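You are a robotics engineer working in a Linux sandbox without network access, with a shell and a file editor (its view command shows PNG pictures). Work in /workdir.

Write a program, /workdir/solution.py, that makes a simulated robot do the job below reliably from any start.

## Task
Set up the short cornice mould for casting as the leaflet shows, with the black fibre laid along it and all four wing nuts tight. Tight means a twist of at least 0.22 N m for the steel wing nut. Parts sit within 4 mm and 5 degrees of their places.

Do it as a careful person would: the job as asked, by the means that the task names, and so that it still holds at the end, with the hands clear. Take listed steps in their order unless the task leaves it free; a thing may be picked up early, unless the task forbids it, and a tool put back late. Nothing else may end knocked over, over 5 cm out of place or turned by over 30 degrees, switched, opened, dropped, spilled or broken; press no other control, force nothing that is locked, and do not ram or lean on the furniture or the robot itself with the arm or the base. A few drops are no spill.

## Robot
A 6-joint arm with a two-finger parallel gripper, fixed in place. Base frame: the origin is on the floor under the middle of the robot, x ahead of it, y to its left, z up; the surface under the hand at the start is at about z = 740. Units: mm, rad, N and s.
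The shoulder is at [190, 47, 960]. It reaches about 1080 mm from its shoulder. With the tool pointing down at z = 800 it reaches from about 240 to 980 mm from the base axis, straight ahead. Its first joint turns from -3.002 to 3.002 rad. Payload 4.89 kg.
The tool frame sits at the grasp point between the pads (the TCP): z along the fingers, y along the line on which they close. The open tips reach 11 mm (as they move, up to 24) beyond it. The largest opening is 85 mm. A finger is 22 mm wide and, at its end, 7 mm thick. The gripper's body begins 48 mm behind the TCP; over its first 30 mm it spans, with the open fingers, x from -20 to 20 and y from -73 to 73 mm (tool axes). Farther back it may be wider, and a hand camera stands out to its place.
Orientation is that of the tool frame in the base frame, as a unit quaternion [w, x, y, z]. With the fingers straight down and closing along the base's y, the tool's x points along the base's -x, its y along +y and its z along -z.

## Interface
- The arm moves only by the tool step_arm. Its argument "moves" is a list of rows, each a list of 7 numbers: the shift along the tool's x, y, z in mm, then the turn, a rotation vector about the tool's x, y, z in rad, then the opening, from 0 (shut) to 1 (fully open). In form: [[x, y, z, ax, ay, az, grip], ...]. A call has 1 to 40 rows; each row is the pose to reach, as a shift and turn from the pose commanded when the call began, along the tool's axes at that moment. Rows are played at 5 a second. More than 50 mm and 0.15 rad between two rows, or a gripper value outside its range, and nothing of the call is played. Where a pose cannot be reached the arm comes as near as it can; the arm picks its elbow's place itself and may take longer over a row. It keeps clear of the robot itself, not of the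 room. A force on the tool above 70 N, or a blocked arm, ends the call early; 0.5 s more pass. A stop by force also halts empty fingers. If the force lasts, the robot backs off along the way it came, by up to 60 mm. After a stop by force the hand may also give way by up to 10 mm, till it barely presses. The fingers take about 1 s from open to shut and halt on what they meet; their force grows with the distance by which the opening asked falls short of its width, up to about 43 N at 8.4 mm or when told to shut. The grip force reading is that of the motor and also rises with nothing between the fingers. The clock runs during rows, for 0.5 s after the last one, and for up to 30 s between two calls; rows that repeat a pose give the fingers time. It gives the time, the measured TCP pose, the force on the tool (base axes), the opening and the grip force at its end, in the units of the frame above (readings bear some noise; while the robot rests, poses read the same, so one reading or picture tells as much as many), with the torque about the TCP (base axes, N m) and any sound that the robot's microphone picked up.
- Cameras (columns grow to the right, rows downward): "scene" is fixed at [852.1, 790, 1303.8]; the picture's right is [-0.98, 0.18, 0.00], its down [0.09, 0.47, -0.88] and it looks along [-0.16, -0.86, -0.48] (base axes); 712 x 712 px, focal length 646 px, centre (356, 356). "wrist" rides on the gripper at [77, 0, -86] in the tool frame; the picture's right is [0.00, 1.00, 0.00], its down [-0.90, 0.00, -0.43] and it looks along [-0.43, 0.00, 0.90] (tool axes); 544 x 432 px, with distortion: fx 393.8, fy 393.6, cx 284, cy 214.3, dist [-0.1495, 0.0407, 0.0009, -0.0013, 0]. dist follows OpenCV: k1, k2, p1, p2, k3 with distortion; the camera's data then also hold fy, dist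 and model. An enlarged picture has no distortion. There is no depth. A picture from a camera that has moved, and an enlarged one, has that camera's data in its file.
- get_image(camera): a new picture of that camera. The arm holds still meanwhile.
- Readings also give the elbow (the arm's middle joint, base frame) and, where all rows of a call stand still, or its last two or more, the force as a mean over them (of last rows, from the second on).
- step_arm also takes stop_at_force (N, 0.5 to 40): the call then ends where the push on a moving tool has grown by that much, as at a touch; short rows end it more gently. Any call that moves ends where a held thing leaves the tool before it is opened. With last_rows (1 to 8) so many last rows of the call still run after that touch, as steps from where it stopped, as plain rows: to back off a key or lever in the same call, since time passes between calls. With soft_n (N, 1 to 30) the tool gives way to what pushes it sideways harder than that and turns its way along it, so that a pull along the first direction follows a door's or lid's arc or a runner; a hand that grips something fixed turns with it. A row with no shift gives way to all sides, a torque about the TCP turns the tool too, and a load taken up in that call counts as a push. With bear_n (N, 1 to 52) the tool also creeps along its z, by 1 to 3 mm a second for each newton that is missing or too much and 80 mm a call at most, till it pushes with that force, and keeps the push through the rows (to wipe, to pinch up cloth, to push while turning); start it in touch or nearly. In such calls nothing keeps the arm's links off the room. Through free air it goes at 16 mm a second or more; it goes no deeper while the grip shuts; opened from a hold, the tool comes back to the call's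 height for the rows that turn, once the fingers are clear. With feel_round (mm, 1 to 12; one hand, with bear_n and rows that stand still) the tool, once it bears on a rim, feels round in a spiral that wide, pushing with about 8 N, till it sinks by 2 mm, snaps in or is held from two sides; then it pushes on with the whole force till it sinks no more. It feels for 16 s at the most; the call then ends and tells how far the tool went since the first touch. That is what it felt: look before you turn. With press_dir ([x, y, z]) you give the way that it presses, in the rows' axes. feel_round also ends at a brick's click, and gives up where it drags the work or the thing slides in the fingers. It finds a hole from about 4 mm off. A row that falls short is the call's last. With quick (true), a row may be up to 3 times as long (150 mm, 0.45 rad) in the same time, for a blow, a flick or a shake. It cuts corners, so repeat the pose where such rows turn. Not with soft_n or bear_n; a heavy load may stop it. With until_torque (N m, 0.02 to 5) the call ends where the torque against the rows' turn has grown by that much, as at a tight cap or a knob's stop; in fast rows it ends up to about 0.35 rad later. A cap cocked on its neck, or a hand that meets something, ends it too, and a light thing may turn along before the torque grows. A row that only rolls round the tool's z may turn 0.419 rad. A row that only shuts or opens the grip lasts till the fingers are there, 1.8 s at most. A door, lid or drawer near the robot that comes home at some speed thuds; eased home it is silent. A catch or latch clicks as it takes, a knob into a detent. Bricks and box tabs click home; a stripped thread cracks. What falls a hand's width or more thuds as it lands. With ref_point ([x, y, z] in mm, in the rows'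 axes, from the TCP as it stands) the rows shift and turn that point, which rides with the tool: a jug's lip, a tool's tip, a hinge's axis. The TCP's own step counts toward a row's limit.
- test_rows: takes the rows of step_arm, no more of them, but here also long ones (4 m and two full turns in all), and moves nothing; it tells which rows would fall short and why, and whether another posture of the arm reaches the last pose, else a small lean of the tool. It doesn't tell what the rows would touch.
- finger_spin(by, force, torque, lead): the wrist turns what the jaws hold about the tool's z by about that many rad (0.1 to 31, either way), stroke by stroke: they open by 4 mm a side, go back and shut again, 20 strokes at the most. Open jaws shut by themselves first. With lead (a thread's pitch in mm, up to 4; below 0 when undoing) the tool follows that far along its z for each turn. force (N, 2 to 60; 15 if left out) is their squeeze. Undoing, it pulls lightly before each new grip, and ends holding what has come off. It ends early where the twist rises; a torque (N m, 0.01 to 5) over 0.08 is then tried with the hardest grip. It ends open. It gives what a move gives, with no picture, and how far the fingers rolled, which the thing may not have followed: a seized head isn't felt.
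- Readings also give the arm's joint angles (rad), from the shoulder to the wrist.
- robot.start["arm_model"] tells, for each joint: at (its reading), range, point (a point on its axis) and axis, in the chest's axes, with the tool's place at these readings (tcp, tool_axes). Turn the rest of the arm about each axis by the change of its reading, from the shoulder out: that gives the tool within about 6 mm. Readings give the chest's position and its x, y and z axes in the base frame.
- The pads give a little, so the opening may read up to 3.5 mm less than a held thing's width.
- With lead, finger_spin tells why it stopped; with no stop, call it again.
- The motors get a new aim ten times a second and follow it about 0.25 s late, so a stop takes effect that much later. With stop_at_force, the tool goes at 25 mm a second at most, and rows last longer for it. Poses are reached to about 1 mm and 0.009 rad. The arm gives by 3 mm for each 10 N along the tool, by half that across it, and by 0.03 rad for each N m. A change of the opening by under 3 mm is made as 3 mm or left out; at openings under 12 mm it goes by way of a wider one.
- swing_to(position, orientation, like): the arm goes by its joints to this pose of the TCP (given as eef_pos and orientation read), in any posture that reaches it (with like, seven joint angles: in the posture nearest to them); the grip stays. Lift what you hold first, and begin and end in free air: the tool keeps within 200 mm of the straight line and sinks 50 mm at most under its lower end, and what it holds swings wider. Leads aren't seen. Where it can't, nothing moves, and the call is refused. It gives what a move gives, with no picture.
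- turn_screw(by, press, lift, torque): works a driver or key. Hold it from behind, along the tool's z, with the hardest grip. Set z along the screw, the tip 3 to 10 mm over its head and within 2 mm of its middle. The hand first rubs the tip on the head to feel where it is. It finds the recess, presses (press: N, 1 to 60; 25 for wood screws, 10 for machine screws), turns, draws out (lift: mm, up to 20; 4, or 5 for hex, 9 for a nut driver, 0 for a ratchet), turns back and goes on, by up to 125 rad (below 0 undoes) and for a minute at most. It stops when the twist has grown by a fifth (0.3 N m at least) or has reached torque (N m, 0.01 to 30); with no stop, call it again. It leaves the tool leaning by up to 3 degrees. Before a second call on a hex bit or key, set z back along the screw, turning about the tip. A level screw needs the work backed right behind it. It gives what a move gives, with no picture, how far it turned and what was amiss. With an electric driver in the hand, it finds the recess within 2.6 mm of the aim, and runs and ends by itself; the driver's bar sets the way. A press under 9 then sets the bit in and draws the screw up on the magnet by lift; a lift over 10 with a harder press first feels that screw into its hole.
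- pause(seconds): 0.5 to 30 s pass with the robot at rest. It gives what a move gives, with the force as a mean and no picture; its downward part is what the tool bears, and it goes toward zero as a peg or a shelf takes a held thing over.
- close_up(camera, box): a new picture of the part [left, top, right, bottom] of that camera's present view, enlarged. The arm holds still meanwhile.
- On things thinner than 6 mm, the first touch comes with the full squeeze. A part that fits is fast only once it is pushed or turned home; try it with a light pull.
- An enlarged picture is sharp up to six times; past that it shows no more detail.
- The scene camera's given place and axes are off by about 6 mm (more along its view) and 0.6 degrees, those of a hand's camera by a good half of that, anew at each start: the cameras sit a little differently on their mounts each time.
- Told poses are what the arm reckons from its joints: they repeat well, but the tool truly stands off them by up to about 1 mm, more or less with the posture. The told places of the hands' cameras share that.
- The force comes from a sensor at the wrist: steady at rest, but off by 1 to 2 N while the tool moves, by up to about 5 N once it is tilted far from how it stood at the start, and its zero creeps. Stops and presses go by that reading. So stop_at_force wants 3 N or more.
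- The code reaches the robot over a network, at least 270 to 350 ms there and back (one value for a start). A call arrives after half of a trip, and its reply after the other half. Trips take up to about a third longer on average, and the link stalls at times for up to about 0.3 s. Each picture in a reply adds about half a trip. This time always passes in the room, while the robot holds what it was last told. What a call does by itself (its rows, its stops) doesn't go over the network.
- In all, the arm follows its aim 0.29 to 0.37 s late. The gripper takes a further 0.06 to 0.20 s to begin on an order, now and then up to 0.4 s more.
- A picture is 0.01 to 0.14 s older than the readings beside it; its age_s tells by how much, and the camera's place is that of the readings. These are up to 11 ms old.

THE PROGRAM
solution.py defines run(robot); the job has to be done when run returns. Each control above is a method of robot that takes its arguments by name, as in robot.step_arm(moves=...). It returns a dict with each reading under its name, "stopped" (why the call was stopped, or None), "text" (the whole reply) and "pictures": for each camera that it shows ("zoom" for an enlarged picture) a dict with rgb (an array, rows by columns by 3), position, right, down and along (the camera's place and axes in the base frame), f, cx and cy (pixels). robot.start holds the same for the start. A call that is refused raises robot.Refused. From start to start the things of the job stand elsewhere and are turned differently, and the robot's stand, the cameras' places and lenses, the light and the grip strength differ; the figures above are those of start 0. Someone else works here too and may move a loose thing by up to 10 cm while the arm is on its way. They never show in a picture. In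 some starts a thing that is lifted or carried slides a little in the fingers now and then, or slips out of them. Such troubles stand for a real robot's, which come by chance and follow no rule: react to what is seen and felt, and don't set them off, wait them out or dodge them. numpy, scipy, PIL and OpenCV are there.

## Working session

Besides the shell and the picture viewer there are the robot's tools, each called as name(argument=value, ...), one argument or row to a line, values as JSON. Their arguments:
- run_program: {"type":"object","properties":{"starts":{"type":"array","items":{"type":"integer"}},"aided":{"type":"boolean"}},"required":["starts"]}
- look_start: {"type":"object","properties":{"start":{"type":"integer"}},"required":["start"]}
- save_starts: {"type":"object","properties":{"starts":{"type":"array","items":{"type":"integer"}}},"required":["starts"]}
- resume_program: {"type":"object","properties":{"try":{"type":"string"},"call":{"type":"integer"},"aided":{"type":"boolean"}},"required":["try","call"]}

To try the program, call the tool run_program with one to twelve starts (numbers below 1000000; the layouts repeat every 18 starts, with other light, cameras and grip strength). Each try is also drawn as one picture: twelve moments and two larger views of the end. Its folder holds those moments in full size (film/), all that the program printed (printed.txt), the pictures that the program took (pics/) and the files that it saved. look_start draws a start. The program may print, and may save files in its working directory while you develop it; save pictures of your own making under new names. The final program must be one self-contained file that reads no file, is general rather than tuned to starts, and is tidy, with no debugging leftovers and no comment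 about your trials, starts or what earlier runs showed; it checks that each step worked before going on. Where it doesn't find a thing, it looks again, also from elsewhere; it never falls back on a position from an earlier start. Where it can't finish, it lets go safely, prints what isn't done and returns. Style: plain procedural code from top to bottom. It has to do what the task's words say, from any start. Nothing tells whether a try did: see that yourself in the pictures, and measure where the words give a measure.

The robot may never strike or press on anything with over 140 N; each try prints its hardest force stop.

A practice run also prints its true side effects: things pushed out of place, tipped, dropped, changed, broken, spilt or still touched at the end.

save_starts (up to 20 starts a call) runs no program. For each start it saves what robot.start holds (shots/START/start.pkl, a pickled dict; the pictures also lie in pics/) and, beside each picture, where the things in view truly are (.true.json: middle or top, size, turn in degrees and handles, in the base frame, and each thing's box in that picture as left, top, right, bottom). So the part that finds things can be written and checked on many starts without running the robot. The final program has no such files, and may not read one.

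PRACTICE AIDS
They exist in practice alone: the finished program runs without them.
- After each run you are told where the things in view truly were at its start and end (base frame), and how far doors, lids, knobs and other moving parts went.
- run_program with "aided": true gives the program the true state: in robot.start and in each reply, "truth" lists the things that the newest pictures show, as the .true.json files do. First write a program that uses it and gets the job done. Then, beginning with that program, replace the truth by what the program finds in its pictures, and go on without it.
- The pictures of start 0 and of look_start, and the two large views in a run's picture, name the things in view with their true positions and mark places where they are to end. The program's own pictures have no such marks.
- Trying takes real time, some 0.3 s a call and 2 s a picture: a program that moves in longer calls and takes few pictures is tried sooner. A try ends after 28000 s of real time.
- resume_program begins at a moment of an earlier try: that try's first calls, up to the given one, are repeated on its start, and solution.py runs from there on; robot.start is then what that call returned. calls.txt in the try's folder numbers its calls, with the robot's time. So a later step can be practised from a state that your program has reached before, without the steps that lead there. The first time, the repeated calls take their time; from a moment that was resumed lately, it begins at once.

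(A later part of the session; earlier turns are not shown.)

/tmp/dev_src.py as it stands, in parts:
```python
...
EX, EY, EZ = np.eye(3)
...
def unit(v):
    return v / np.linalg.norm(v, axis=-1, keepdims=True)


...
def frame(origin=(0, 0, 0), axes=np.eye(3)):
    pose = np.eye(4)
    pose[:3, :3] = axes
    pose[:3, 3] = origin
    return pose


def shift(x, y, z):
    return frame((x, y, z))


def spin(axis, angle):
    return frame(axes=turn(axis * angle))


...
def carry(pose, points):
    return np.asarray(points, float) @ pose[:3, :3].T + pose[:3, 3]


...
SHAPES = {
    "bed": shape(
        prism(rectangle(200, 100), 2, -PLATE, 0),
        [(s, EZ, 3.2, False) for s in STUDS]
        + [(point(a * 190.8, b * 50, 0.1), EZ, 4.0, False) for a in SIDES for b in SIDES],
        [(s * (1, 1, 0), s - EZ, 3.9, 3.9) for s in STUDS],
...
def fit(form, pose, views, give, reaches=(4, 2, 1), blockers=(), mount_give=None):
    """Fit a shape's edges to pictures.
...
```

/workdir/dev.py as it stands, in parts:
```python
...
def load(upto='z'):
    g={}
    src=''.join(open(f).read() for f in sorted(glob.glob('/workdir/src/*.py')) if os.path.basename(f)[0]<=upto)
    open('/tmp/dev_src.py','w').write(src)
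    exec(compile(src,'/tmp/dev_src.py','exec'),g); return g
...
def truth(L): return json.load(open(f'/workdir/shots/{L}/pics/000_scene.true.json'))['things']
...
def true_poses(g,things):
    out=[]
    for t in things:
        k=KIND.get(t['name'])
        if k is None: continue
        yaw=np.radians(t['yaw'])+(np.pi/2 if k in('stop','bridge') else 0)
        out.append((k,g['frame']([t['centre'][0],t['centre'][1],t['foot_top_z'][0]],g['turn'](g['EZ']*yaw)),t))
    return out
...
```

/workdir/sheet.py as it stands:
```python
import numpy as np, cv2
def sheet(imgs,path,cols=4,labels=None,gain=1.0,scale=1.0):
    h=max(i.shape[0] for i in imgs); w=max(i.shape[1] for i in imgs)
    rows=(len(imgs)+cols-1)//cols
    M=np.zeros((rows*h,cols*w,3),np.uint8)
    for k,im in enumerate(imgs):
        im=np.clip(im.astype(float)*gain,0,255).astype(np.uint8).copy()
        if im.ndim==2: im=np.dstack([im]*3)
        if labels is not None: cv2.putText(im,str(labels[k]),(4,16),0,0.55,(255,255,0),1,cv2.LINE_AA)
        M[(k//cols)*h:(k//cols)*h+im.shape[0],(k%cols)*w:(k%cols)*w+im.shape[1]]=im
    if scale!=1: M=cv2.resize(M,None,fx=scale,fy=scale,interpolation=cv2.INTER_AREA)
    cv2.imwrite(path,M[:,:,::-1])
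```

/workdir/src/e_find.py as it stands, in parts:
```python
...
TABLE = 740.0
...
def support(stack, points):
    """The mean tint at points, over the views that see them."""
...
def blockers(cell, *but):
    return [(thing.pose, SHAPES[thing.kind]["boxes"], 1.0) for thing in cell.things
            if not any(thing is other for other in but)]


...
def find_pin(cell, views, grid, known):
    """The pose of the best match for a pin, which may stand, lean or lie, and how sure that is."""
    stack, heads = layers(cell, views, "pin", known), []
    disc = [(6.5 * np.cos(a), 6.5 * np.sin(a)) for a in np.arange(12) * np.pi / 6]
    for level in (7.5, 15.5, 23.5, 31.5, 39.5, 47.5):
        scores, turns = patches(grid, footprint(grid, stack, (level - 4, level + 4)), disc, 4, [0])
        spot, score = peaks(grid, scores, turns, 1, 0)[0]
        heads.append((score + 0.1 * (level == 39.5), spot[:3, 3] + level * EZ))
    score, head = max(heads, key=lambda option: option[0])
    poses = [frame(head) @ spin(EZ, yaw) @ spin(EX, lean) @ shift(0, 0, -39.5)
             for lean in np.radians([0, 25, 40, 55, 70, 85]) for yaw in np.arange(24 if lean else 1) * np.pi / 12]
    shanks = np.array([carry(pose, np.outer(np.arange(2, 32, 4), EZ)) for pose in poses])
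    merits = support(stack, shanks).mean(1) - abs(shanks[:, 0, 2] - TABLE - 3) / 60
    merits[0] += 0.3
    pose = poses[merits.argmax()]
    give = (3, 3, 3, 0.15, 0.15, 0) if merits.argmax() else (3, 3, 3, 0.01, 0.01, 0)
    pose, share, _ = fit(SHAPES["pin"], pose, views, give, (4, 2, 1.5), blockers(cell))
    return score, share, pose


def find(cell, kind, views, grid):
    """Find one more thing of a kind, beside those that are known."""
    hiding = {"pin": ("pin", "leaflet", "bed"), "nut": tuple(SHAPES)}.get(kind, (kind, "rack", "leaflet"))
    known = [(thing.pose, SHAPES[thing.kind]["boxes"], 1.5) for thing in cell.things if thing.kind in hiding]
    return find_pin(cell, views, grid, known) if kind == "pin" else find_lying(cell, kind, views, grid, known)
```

View /workdir/v/a.png

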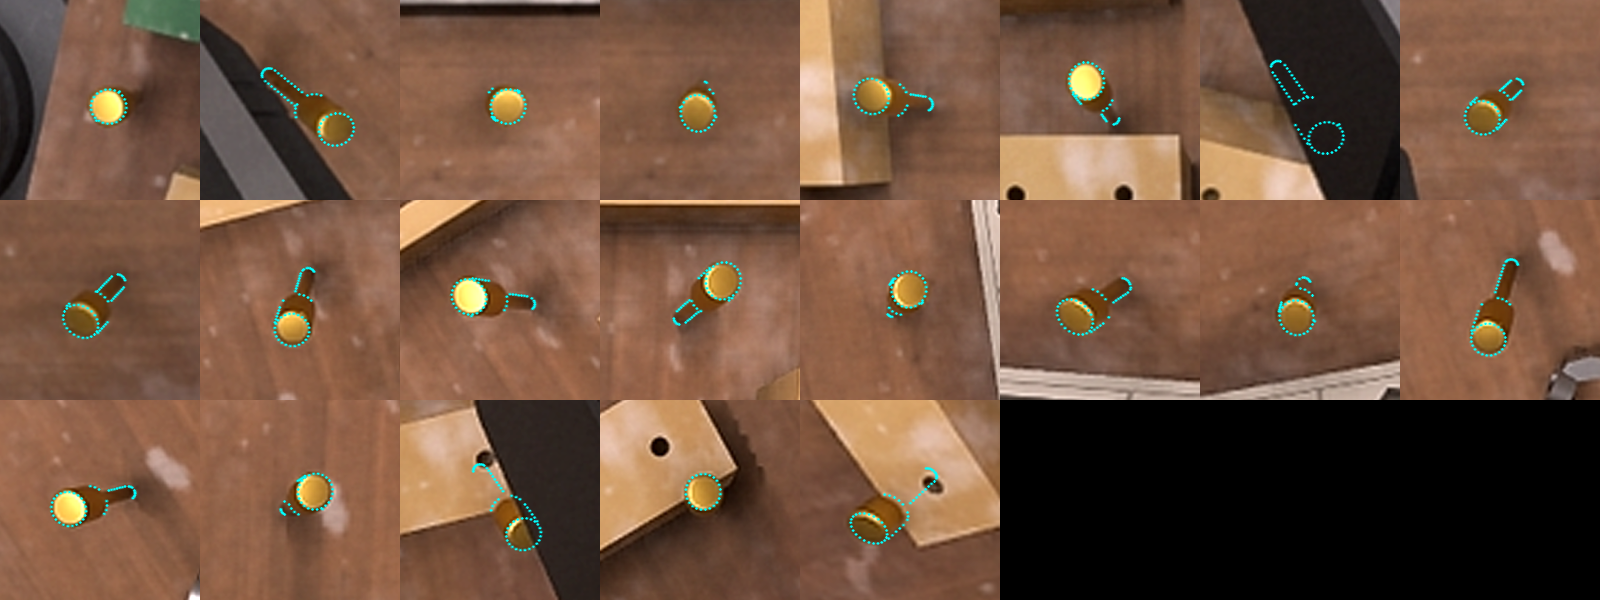

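```bash
cd /workdir && python3 - <<'E'
p='src/e_find.py'; s=open(p).read()
a=s.index("    poses = [frame(head) @ spin(EZ, yaw)"); b=s.index("def find(cell, kind")
s=s[:a]+'''    leaning = [frame(head) @ spin(EZ, yaw) @ spin(EX, lean) @ shift(0, 0, -39.5)
               for lean in np.radians([25, 40, 55, 70, 85]) for yaw in np.arange(24) * np.pi / 12]
    shanks = np.array([carry(pose, np.outer(np.arange(2, 32, 4), EZ)) for pose in leaning])
    merits = support(stack, shanks).mean(1) - abs(shanks[:, 0, 2] - TABLE - 3) / 60
    options = []
    for pose, give, favour in ((shift(*head[:2], TABLE), (3, 3, 0.3, 0, 0, 0), 0.2),
                               (frame(head - 39.5 * EZ), (3, 3, 4, 0.02, 0.02, 0), 0.1),
                               (leaning[merits.argmax()], (3, 3, 3, 0.15, 0.15, 0), 0.0)):
        pose, share, _ = fit(SHAPES["pin"], pose, views, give, (4, 2, 1.5), blockers(cell))
        options.append((share + favour, share, pose))
    return (score, *max(options, key=lambda option: option[0])[1:])


'''+s[b:]
s=s.replace('("pin", "leaflet", "bed")','("pin", "leaflet")')
open(p,'w').write(s)
E
(python3 t9.py 0 1 2 3 4 5 6 7 8 > /tmp/o1.txt &  python3 t9.py 9 10 11 12 13 14 15 16 17 > /tmp/o2.txt; wait); cat /tmp/o1.txt /tmp/o2.txt > /tmp/o.txt; for k in leaf rack rule lath bridge stop wad pin nut; do grep " $k " /tmp/o.txt | sed 's/ -\?1[78][0-9]°//g; s/^ *//; s/ | /|/g' | tr '\n' ' ' | sed "s/$k/\n/g" | head -20 | cut -c1-110 > /tmp/$k.txt; done; paste /tmp/rule.txt /tmp/lath.txt /tmp/stop.txt; paste /tmp/pin.txt /tmp/nut.txt; paste /tmp/rack.txt /tmp/bridge.txt /tmp/wad.txt;  grep leaf /tmp/o.txt | tr '\n' ' '
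```

```text
		
|0.77/0.87 0.3|0.71/0.96 0.7|x 0.00/0.50 	|0.84/0.95 1.6|0.72/0.92 0.7|x 0.17/0.80 	|0.64/0.91 0.7|0.54/0.95 0.7|x 0.01/0.42 
|0.79/0.90 1.6|0.75/0.94 1.6|x 0.00/0.43 	|0.77/0.79 1.8|0.74/0.87 1.5|x 0.10/0.72 	|0.61/0.93 1.2|0.53/0.94 1.8|x 0.07/0.55 
|0.80/0.86 1.3|0.73/0.48 18.5|x 0.03/0.34 	|0.83/0.84 1.5|0.74/0.84 1.7|x 0.07/0.80 	|0.60/0.87 1.3|0.54/0.88 0.9|x 0.01/0.50 
|0.83/0.77 1.8|0.78/0.89 1.8|x 0.00/0.33 	|0.73/0.81 1.9|0.72/0.86 1.9|x 0.10/0.70 	|0.56/0.89 2.3|0.55/0.84 2.2|x 0.01/0.35 
|0.84/0.94 1.3|0.76/0.93 1.0|x 0.00/0.34 	|0.73/0.83 1.1|0.72/0.90 1.6|x 0.08/0.75 	|0.58/0.87 1.2|0.55/0.91 1.3|x 0.02/0.31 
|0.76/0.90 1.1|0.70/0.95 1.5|x 0.00/0.38 	|0.81/0.96 1.4|0.72/0.91 0.8|x 0.15/0.71 	|0.55/0.93 1.3|0.53/0.92 1.4|x 0.00/0.44 
|0.82/0.85 1.1|0.74/0.94 1.2|x 0.00/0.36 	|0.74/0.88 1.6|0.73/0.87 1.3|x 0.08/0.24 	|0.56/0.94 1.7|0.56/0.90 1.3|x 0.01/0.29 
|0.77/0.90 1.0|0.75/0.90 1.3|x 0.00/0.34 	|0.81/0.91 0.9|0.67/0.94 1.6|x 0.06/0.84 	|0.56/0.92 0.8|0.50/0.92 0.9|x 0.04/0.43 
|0.80/0.92 1.1|0.67/0.95 1.7|x 0.00/0.24 	|0.77/0.93 1.2|0.70/0.93 1.4|x 0.06/0.47 	|0.64/0.96 1.2|0.62/0.92 1.8|x 0.05/0.52 
|0.79/0.88 1.0|0.79/0.93 1.7|x 0.00/0.39 	|0.79/0.97 1.1|0.69/0.87 1.7|x 0.14/0.78 	|0.55/0.87 1.8|0.51/0.90 1.6|x 0.02/0.60 
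|0.78/0.91 1.3|0.67/0.92 2.2|x 0.00/0.31 	|0.78/0.80 2.1|0.73/0.83 2.3|x 0.14/0.47 	|0.64/0.90 1.2|0.52/0.92 1.1|x 0.00/0.43 
|0.78/0.87 1.4|0.75/0.96 1.4|x 0.00/0.38 	|0.81/0.94 2.2|0.68/0.88 2.0|x 0.17/0.74 	|0.63/0.91 1.6|0.56/0.90 1.1|x 0.00/0.73 
|0.83/0.84 1.9|0.73/0.91 1.8|x 0.00/0.40 	|0.71/0.82 1.6|0.69/0.78 1.7|x 0.18/0.70 	|0.59/0.85 1.7|0.56/0.93 2.1|x 0.03/0.54 
|0.80/0.87 1.2|0.75/0.95 1.1|x 0.00/0.38 	|0.75/0.89 0.6|0.72/0.86 0.7|x 0.14/0.74 	|0.60/0.97 0.6|0.57/0.92 1.3|x 0.04/0.50 
|0.83/0.89 1.7|0.81/0.91 1.9|x 0.00/0.35 	|0.80/0.87 1.3|0.74/0.90 1.2|x 0.10/0.82 	|0.57/0.90 1.3|0.52/0.55 4.6 -5°|x 0.09/0.43 
|0.78/0.88 1.9|0.72/0.93 2.1|x 0.00/0.25 	|0.76/0.95 2.1|0.74/0.85 2.0|x 0.17/0.74 	|0.57/0.88 2.0|0.53/0.90 2.0|x 0.00/0.36 
|0.82/0.89 0.9|0.72/0.97 1.3|x 0.00/0.45 	|0.77/0.78 1.7|0.73/0.91 1.5|x 0.08/0.74 	|0.71/0.82 1.4|0.61/0.88 1.4|x 0.01/0.41 
|0.81/0.82 1.1|0.76/0.90 1.2|x 0.00/0.43 	|0.73/0.77 1.5|0.70/0.86 1.1|x 0.18/0.79 	|0.66/0.86 1.0|0.54/0.88 1.4|x 0.03/0.59 
	
|0.92/0.83 9.9 tilt23|0.92/0.79 0.7|0.92/0.72 1.5|0.90/0.91 0.8|x 0.10/0.44 	|0.81/0.91 1.3|0.82/0.88|0.80/0.86|0.82/0.79|x 0.58/0.59 
|0.93/0.89 1.0|0.93/0.76 1.4|0.93/0.88 1.5|0.91/0.97 2.0|x 0.11/0.31 	|0.86/0.95|0.82/0.88|0.82/0.80 0.7|0.79/0.70|x 0.47/0.68 
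|0.93/0.76 1.0|0.93/0.95 1.0|0.91/0.85 1.4|0.90/0.89 1.3|x 0.10/0.49 	|0.83/0.96|0.85/0.94|0.85/0.89|0.81/0.82 1.3|x 0.55/0.57 
|0.94/0.80 1.7|0.92/0.95 2.1|0.89/0.82 1.6|0.89/0.74 1.9|x 0.10/0.68 	|0.81/0.85|0.77/0.88|0.80/0.82 1.1|0.81/0.75|x 0.53/0.46 
|0.91/0.75 1.6|0.91/0.83 2.3|0.91/0.92 0.8|0.90/0.94 0.7|x 0.12/0.56 	|0.85/0.83 0.8|0.80/0.86|0.79/0.82|0.80/0.81|x 0.54/0.71 
|0.96/0.60 2.3|0.94/0.87 1.2|0.93/0.90 0.9|0.89/0.91 1.7|x 0.10/0.37 	|0.84/0.97 3.1|0.84/0.93|0.87/0.90|0.76/0.77|x 0.52/0.68 
|0.97/1.00 1.1|0.94/1.00 0.6|0.90/0.97 4.2|0.89/0.82 1.1|x 0.10/0.66 	|0.84/0.88|0.81/0.89|0.80/0.83|0.77/0.83 1.0|x 0.56/0.54 
|0.94/0.95 4.4|0.90/0.90 1.0|0.88/0.83 1.1|0.88/0.83 0.7|x 0.10/0.24 	|0.85/0.86|0.83/0.88 0.7|0.80/0.85|0.77/0.77|x 0.55/0.65 
|0.88/0.83 1.5|0.88/0.82 0.7|0.88/0.85 1.7|0.80/0.98 2.7|x 0.10/0.43 	|0.87/0.92|0.80/0.87|0.82/0.82|0.78/0.86 1.1|x 0.56/0.77 
|0.90/0.98 1.2|0.90/0.92 1.9|0.89/0.93 0.6|0.82/0.83 1.8|x 0.10/0.46 	|0.85/0.90|0.84/0.85|0.79/0.85|0.80/0.82 1.7|x 0.57/0.58 
|0.90/0.81 2.1|0.88/0.89 2.8|0.86/0.97 3.7|0.61/0.96 1.5 tilt45|x 0.10/0.33 	|0.86/0.87|0.81/0.85|0.81/0.84 1.3|0.82/0.82|x 0.53/0.47 
|0.96/0.94 1.6|0.93/0.92 1.0|0.93/0.80 1.4|0.89/0.95 3.2|x 0.10/0.33 	|0.84/0.94|0.82/0.87 0.5|0.79/0.83|0.77/0.77|x 0.53/0.56 
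|0.91/0.81 1.7|0.90/0.92 5.0|0.87/0.91 3.5|0.86/0.91 3.5|x 0.10/0.55 	|0.86/0.93 1.3|0.82/0.84|0.86/0.78|0.78/0.79|x 0.49/0.84 
|0.93/0.95 0.6|0.92/1.00 3.0|0.90/0.94 0.8|0.87/0.95 1.4|x 0.10/0.54 	|0.85/0.86 2.1|0.80/0.85|0.81/0.82|0.82/0.81|x 0.48/0.51 
|0.91/0.87 1.1|0.90/0.82 0.9|0.89/0.77 1.7|0.88/0.97 3.4|x 0.11/0.56 	|0.83/0.97|0.82/0.85 1.2|0.83/0.82|0.79/0.80|x 0.52/0.56 
|0.90/0.83 3.6|0.90/0.82 2.3|0.87/0.84 1.9|0.87/0.96 6.4|x 0.10/0.65 	|0.85/0.91 1.2|0.82/0.88|0.81/0.85|0.79/0.76|x 0.58/0.47 
|0.93/0.67 2.3|0.93/0.86 1.4|0.91/0.88 1.5|0.90/0.82 1.8|x 0.10/0.59 	|0.87/0.88|0.82/0.89|0.83/0.85|0.81/0.79 1.2|x 0.57/0.62 
|0.94/0.69 0.9|0.94/1.00 2.7|0.93/0.86 1.3|0.88/0.88 1.7|x 0.10/0.51 	|0.82/0.84|0.82/0.84|0.81/0.81|0.72/0.81 1.1|x 0.50/0.65 
		
|0.69/0.72|x 0.25/0.41 	|0.74/0.95 0.3|0.73/0.96 0.7|x 0.00/0.42 	|0.87/0.75 1.5 5°|0.85/0.76 1.8 3°|0.84/0.73 1.5 -3°|x 0.46/0.28 
|0.72/0.66|x 0.30/0.48 	|0.68/0.94 1.8|0.69/0.93 1.7|x 0.00/0.32 	|0.85/0.75 2.1 4°|0.85/0.74 2.1 2°|0.84/0.71 2.2 5°|x 0.14/0.49 
|0.66/0.68|x 0.25/0.26 	|0.81/0.92 1.3|0.78/0.92 1.0|x 0.00/0.32 	|0.85/0.73 0.8 4°|0.84/0.80 1.4 -4°|0.84/0.75 2.2 4°|x 0.43/0.41 
|0.76/0.64|x 0.27/0.25 	|0.74/0.91 1.8|0.72/0.87 1.8|x 0.00/0.26 	|0.85/0.76 1.6 4°|0.84/0.72 2.3 2°|0.81/0.78 2.2 -2°|x 0.33/0.40 
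|0.66/0.71|x 0.25/0.45 	|0.76/0.97 1.8|0.75/0.96 1.6|x 0.00/0.38 	|0.85/0.75 1.8|0.83/0.79 1.5 4°|0.82/0.77 2.1 4°|x 0.28/0.79 
|0.75/0.80|x 0.25/0.41 	|0.69/0.95 1.2|0.69/0.96 1.8|x 0.00/0.42 	|0.85/0.79 1.1 4°|0.84/0.72 2.5 4°|0.83/0.71 0.8|x 0.09/0.41 
|0.73/0.69|x 0.26/0.34 	|0.79/0.93 1.3|0.74/0.96 1.5|x 0.00/0.31 	|0.87/0.71 1.6 4°|0.85/0.80 2.2 5°|0.83/0.77 2.2 -3°|x 0.28/0.66 
|0.71/0.73|x 0.26/0.38 	|0.79/0.96 1.2|0.73/0.91 1.1|x 0.00/0.38 	|0.87/0.74 1.5 2°|0.86/0.72 1.9 4°|0.85/0.80 2.0 -2°|x 0.46/0.46 
|0.63/0.87|x 0.26/0.40 	|0.80/0.98 2.0|0.74/0.96 1.9|x 0.00/0.46 	|0.88/0.89 1.5 -3°|0.86/0.89 2.2|0.85/0.80 1.4 3°|x 0.41/0.69 
|0.70/0.66|x 0.26/0.49 	|0.73/0.88 1.5|0.70/0.91 1.3|x 0.00/0.41 	|0.87/0.70 3.3 4°|0.82/0.63 1.1|0.78/0.73 1.7 -2°|x 0.28/0.51 
|0.66/0.78|x 0.25/0.39 	|0.77/0.93 1.5|0.76/0.94 1.5|x 0.00/0.31 	|0.90/0.72 1.3 4°|0.87/0.86 2.0 -2°|0.87/0.77 2.2 4°|x 0.39/0.66 
|0.75/0.83|x 0.26/0.43 	|0.66/0.96 1.6|0.66/0.95 1.7|x 0.00/0.45 	|0.89/0.72 1.6 5°|0.86/0.79 1.6 4°|0.84/0.77 1.4 4°|x 0.14/0.52 
|0.67/0.71|x 0.22/0.37 	|0.77/0.92 1.8|0.73/0.94 2.4|x 0.00/0.32 	|0.87/0.72 2.8 4°|0.85/0.73 1.6 3°|0.84/0.81 3.0 4°|x 0.22/0.48 
|0.81/0.70|x 0.24/0.52 	|0.73/0.94 1.4|0.66/0.95 1.4|x 0.00/0.50 	|0.86/0.79 2.0 4°|0.85/0.71 2.4 4°|0.85/0.76 1.0 3°|x 0.13/0.36 
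|0.68/0.72|x 0.25/0.36 	|0.75/0.96 1.6|0.73/0.95 1.4|x 0.00/0.29 	|0.85/0.83 1.5 3°|0.84/0.79 1.6 -2°|0.84/0.69 1.5 4°|x 0.34/0.56 
|0.74/0.72|x 0.24/0.40 	|0.75/0.94 2.0|0.71/0.93 2.0|x 0.00/0.35 	|0.87/0.75 2.4|0.86/0.78 2.5 5°|0.84/0.73 2.2 -2°|x 0.36/0.66 
|0.76/0.83|x 0.32/0.51 	|0.76/0.92 1.4|0.68/0.95 1.1|x 0.00/0.35 	|0.85/0.74 1.6 -2°|0.84/0.81 2.2 4°|0.84/0.78 1.7 5°|x 0.30/0.68 
|0.67/0.75|x 0.25/0.39 	|0.77/0.92 1.2|0.75/0.92 1.5|x 0.00/0.39 	|0.84/0.79 2.2 4°|0.83/0.84 2.2 3°|0.83/0.67 2.9 2°|x 0.33/0.69 
22s L0 leaf [ 15.  197.7] 8 1.00 20s L1 leaf [ 85.2 188.7] 2 0.99 23s L2 leaf [-24.9 205.3] -6 1.00 22s L3 leaf [-113.2  212.8] -5 1.00 22s L4 leaf [-109.   174.9] -4 1.00 22s L5 leaf [ 18.3 203. ] -3 1.00 22s L6 leaf [-23.8 211.9] -5 1.00 22s L7 leaf [ -4.9 181.8] -0 1.00 22s L8 leaf [ 62.1 212. ] -4 1.00 22s L9 leaf [-35.  171.4] -1 1.00 19s L10 leaf [ 24.2 168.5] 4 1.00 22s L11 leaf [ 27.5 202.9] 3 1.00 22s L12 leaf [-86.9 171.4] 1 0.99 22s L13 leaf [ 35.8 191.5] 1 1.00 22s L14 leaf [-30.8 213. ] 8 0.99 22s L15 leaf [-80.2 207.2] 3 1.00 21s L16 leaf [-16.8 199.7] -5 0.99 22s L17 leaf [-55.4 190.7] 5 1.00 
```

```bash
cd /workdir && python3 - <<'E'
from dev import *
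g=load(); globals().update(g)
np.set_printoptions(suppress=True,precision=1,linewidth=200)
for L in range(18):
    D=pickle.load(open(f'data/{L}.pkl','rb')); TH=pickle.load(open(f'data/things{L}.pkl','rb')); E=[]
    for kind,p in TH:
        if kind not in('rule','lath','bridge','stop'): continue
        c=carry(p,(SHAPES[kind]['boxes'].min((0,1))+SHAPES[kind]['boxes'].max((0,1)))/2); t=min((t for kk,q,t in true_poses(g,truth(L)) if kk==kind),key=lambda t:np.linalg.norm(c-t['centre']))
        o=unit((c-[60,0,0])*[1,1,0]); e=c-t['centre']; E.append([e@o,e@np.cross(EZ,o),e[2]])
    E=np.array(E); print(L,np.median(E,0),np.median(abs(E-np.median(E,0)),0),D['mount'][:3,3],D['bed'][2,3].round(1))
E
```

```text
0 [-0.3  0.3  0.2] [0.3 0.4 0.1] [ 1.6 -1.   4.3] 757.7
1 [0.7 0.  1.4] [0.1 0.2 0.1] [ 1.6 -3.2 -7.3] 759.0
2 [-0.6  0.8  0.3] [0.3 0.2 0.1] [-2.   0.2 -0.3] 758.1
3 [-1.6  0.5  0.8] [0.1 0.4 0.1] [ 3.6  0.5 -2.1] 758.5
4 [-0.4  0.6  1. ] [0.2 0.2 0.1] [ 0.1  0.2 -6.8] 758.5
5 [-0.4  1.2 -0.3] [0.2 0.2 0.1] [-0.2 -3.2  0. ] 757.0
6 [0.2 0.4 1.2] [0.5 0.2 0.1] [ 2.2 -2.8  0.1] 758.9
7 [-0.   0.1  1. ] [0.4 0.3 0.2] [0.1 1.8 0.8] 758.2
8 [-0.1 -0.1  1.3] [0.2 0.2 0.2] [-0.1  0.2 -0.4] 758.9
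9 [-0.1  1.1 -0.5] [0.3 0.2 0.1] [-0.4 -2.2  3.5] 756.9
10 [-0.5 -0.7  1.1] [0.4 0.5 0.2] [ 3.3 -3.3 -4. ] 758.8
11 [0.7 0.2 1.3] [0.2 0.1 0.1] [ 1.6 -0.   3.1] 759.0
12 [ 1.  -0.7  1.4] [0.2 0.2 0.1] [ 0.6 -3.4  2.3] 758.8
13 [ 1.1 -0.3 -0.3] [0.2 0.1 0.2] [-2.2 -0.3  3.9] 757.2
14 [0.4 0.5 1.2] [0.5 0.2 0.2] [-3.5 -1.2 -3.4] 758.7
15 [0.1 0.2 2. ] [0.1 0.1 0. ] [-3.7  2.3  1.6] 759.5
16 [-0.6 -0.1  1.1] [0.5 0.2 0.1] [ 5.   0.1 -4.2] 758.7
17 [-0.2  0.9  0.5] [0.5 0.3 0.1] [ 0.4 -1.7 -6.7] 758.0
```

```bash
cd /workdir
for f in x3.py x5.py x6.py x7.py; do echo "## $f"; cat $f; done
```

```text
## x3.py
def run(robot):
    cell=boot(robot); cell.opening=0
    say(cell,'start')
    a=cell.aim
    pts=[moved(a,[r*np.cos(t),r*np.sin(t),0]) for t,r in zip(np.arange(24)*0.8,np.linspace(0.6,2.0,24))]+[a]*4
    r=play(cell,pts,bear_n=5); say(cell,'search'); print(robot.pause(seconds=0.5)['text'])
    go(cell,moved(cell.aim,[0,0,-50]),step=2,stop_at_force=10); say(cell,'in')
    keep(look(cell))
    jaws(cell,42); say(cell,'open')
    go(cell,moved(cell.aim,[0,0,150])); keep(look(cell))
    # nut
    nut=frame([350.6,-328.3,747.6],turn(EZ*np.radians(60.4)))@spin(EX,np.pi/2)
    G=frame([0,-7.5+1+tip(41),13.5],np.array([EZ,-EX,-EY]).T)
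    travel(cell,moved(nut@G,[0,0,150]),52); go(cell,moved(nut@G,[0,0,40])); trim(cell,moved(nut@G,[0,0,40]))
    v=keep(look(cell,nut[:3,3],25)); nut,sh,_=fit(SHAPES['nut'],nut,[v],[2,.3,2,0,.05,0],(2,1,.5)); print(nut[:3,3],sh)
    go(cell,nut@G,stop_at_force=6); say(cell,'down',nut)
    jaws(cell,0); say(cell,'shut',nut)
    def nuthand(G):
        p=cell.tool@inverse(G); v=keep(look(cell,carry(p,[0,0,9]),25))
        p,sh,_=fit(SHAPES['nut'],p,[v],[1,3,3,.2,.1,.1],(3,2,1,.5)); G2=inverse(p)@cell.tool
        print('in hand',(G@inverse(G2))[:3,3],turn_of(G@inverse(G2))*1000,sh); return G2
    G=nuthand(G)
    go(cell,moved(cell.aim,[0,0,150]),step=20); G=nuthand(G)
    best=None
    for s in (0,np.pi):
      for l in (20,-20):
        stand=BED@shift(0,-STUD_Y,RULE_TOP+3)@spin(EZ,s)@spin(EX,np.radians(l))
        T=stand@G
        if (inverse(BED)@T)[1,2]>0 and T[2,2]<0: best=T
    print(solve(cell,best),(inverse(BED)@best))
    travel(cell,moved(best,[0,0,100])); G=nuthand(G)
    go(cell,moved(best,[0,0,10])); go(cell,moved(best,[0,0,-5]),step=2,stop_at_force=3); say(cell,'set'); G=nuthand(G)
    scene(cell,best[:3,3],150)
    jaws(cell,55); keep(look(cell,best[:3,3],50))
    go(cell,cell.aim@shift(0,0,-40)); go(cell,moved(cell.aim,[0,0,60])); scene(cell,best[:3,3],30)
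## x5.py
def run(robot):
    cell=boot(robot)
    rule=frame([578,-10,740],turn(EZ*np.radians(46+180)))
    G=shift(0,0,RULE_TOP-32+tip(30))@spin(EZ,np.pi)@DOWN     # tool in the rule's frame
    go(cell,moved(rule@G,[0,0,150]),44)
    v=keep(look(cell)); rule,sh,_=fit(SHAPES['rule'],rule,[v],[2,2,.5,0,0,.02],(2,1)); print(rule[:3,3],sh)
    go(cell,moved(rule@G,[0,0,50])); trim(cell,moved(rule@G,[0,0,50]))
    go(cell,rule@G,stop_at_force=8); say(cell,'down',rule)
    jaws(cell,0); say(cell,'shut',rule)
    def inhand(G):
        v=keep(look(cell))
        p,sh,_=fit(SHAPES['rule'],cell.tool@inverse(G),[v],[6,1,6,.02,.03,.02],(6,4,2,1,.5)); G2=inverse(p)@cell.tool
        print('in hand',(G@inverse(G2))[:3,3],turn_of(G@inverse(G2))*1000,sh); return G2
    G=inhand(G)
    go(cell,moved(cell.aim,[0,0,90]),step=20); say(cell,'up',rule); G=inhand(G)
    goal=BED@shift(1.0,-STUD_Y+1.0,0)
    go(cell,moved(goal@G,[0,0,75])); G=inhand(G)
    go(cell,moved(goal@G,[0,0,52])); trim(cell,moved(goal@G,[0,0,52]))
    d=inverse(BED)@cell.tool@inverse(G); print('holes',carry(d,[[STUD_X,0,0],[-STUD_X,0,0]]))
    go(cell,moved(cell.aim,[0,0,-10]),step=2,stop_at_force=4); rep(cell,'in')
    if cell.stopped:
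        play(cell,[cell.aim]*3,bear_n=6,feel_round=3); rep(cell,'felt'); print(cell.text)
    d=inverse(BED)@cell.tool@inverse(G); print('holes',carry(d,[[STUD_X,0,0],[-STUD_X,0,0]]))
    G=inhand(G)
    d=inverse(BED)@cell.tool@inverse(G); print('holes',carry(d,[[STUD_X,0,0],[-STUD_X,0,0]]))
    go(cell,moved(cell.aim,[0,0,-50]),step=4,stop_at_force=8); rep(cell,'in')
    jaws(cell,42); say(cell,'open')
    go(cell,moved(cell.aim,[0,0,150])); keep(look(cell))
## x6.py
def run(robot):
    cell=boot(robot)
    nut=frame([350.6,-328.3,747.6],turn(EZ*np.radians(60.4)))@spin(EX,np.pi/2)
    G=frame([0,-7.5+1+tip(41),14.5],np.array([EZ,-EX,-EY]).T)
    travel(cell,moved(nut@G,[0,0,150]),52); go(cell,moved(nut@G,[0,0,40])); trim(cell,moved(nut@G,[0,0,40]))
    v=keep(look(cell,nut[:3,3],25)); nut,sh,_=fit(SHAPES['nut'],nut,[v],[2,.3,2,0,.05,0],(2,1,.5)); print(nut[:3,3],sh)
    go(cell,nut@G,stop_at_force=6); say(cell,'down',nut)
    jaws(cell,0); say(cell,'shut',nut)
    def nuthand(G):
        p=cell.tool@inverse(G); v=keep(look(cell,carry(p,[0,0,9]),25))
        p,sh,_=fit(SHAPES['nut'],p,[v],[1,3,3,.2,.1,.1],(3,2,1,.5)); G2=inverse(p)@cell.tool
        print('in hand',(G@inverse(G2))[:3,3],turn_of(G@inverse(G2))*1000,sh); return G2
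    go(cell,moved(cell.aim,[0,0,150]),step=20); G=nuthand(G)
    best=None
    for s in (0,np.pi):
      for l in (28,-28):
        stand=BED@shift(0,-STUD_Y,RULE_TOP+7.5*np.sin(np.radians(28)))@spin(EZ,s-0.4)@spin(EX,np.radians(l))
        T=stand@G
        if (inverse(BED)@T)[1,2]>0 and T[2,2]<0: best=T; S=s-0.4
    print(solve(cell,best),(inverse(BED)@best))
    travel(cell,moved(best,[0,0,100])); G=nuthand(G)
    go(cell,moved(best,[0,0,10])); go(cell,moved(best,[0,0,0.5]),step=2,stop_at_force=3); say(cell,'set'); G=nuthand(G)
    jaws(cell,52); keep(look(cell,best[:3,3],50))
    go(cell,cell.aim@shift(0,0,-30)); go(cell,moved(cell.aim,[0,0,80]))
    nut=BED@shift(0,-STUD_Y,RULE_TOP)@spin(EZ,S)
    for s in (0,np.pi):
        G=shift(0,0,7+tip(41))@spin(EZ,np.pi/2+s)@DOWN
        j=solve(cell,nut@G); print(j)
        if j is not None and j[5]<0: break
    travel(cell,moved(nut@G,[0,0,35]))
    v=keep(look(cell,nut[:3,3],30)); n0=nut; nut,sh,_=fit(SHAPES['nut'],nut,[v],[3,3,.3,0,0,.1],(4,2,1,.5)); print('stands',(inverse(n0)@nut)[:3,3],turn_of(inverse(n0)@nut),sh)
    trim(cell,moved(nut@G,[0,0,35])); go(cell,nut@G,stop_at_force=6); jaws(cell,0); say(cell,'shut',nut)
    go(cell,moved(cell.aim,[0,0,30]),step=20); G=nuthand(G)
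    goal=BED@shift(STUD_X,-STUD_Y,STUD_TOP)@spin(EZ,S)
    go(cell,moved(goal@G,[0,0,25])); G=nuthand(G); go(cell,moved(goal@G,[0,0,4])); trim(cell,moved(goal@G,[0,0,4]))
    print('nut at',(inverse(goal)@cell.tool@inverse(G))[:3]); keep(look(cell,goal[:3,3],25))
    print(cell.text)
## x7.py
def run(robot):
    cell=boot(robot); cell.opening=0
    goal=BED@shift(STUD_X,-STUD_Y,STUD_TOP)@spin(EZ,-0.4)
    G=inverse(moved(goal,[0,0,3.55]))@cell.tool
    def nuthand(G):
        p=cell.tool@inverse(G); v=keep(look(cell,carry(p,[0,0,9]),25))
        p,sh,_=fit(SHAPES['nut'],p,[v],[1,3,3,.2,.1,.1],(3,2,1,.5)); G2=inverse(p)@cell.tool
        print('   in hand',(G@inverse(G2))[:3,3],turn_of(G@inverse(G2))*1000,sh,'nut',(inverse(goal)@p)[:3,3],1000*(inverse(goal)@p)[:2,2]); return G2
    rep(cell,'start',goal)
    go(cell,moved(cell.aim,[0,0,-8]),step=1.5,stop_at_force=3); rep(cell,'touch',goal); G=nuthand(G)
    play(cell,[moved(cell.aim,[0,0,-1])]*3); rep(cell,'press',goal)
    def about(a,dz): 
        c=goal[:3,3]; return frame(c+[0,0,dz])@spin(EZ,-a)@frame(-c)
    for k in range(6):
        a=cell.aim
        play(cell,[about(t,-1.25*t/2/np.pi)@a for t in (0.29,0.58,0.87,0.87,0.87)]); rep(cell,'turn',goal); extra({'text':cell.text}); G=nuthand(G)
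    play(cell,[moved(cell.aim,[0,0,1])]*3); rep(cell,'lift',goal)
    play(cell,[moved(cell.aim,[0,0,1])]*3); rep(cell,'lift',goal)
    play(cell,[moved(cell.aim,[0,0,1])]*3); rep(cell,'lift',goal); G=nuthand(G)
```

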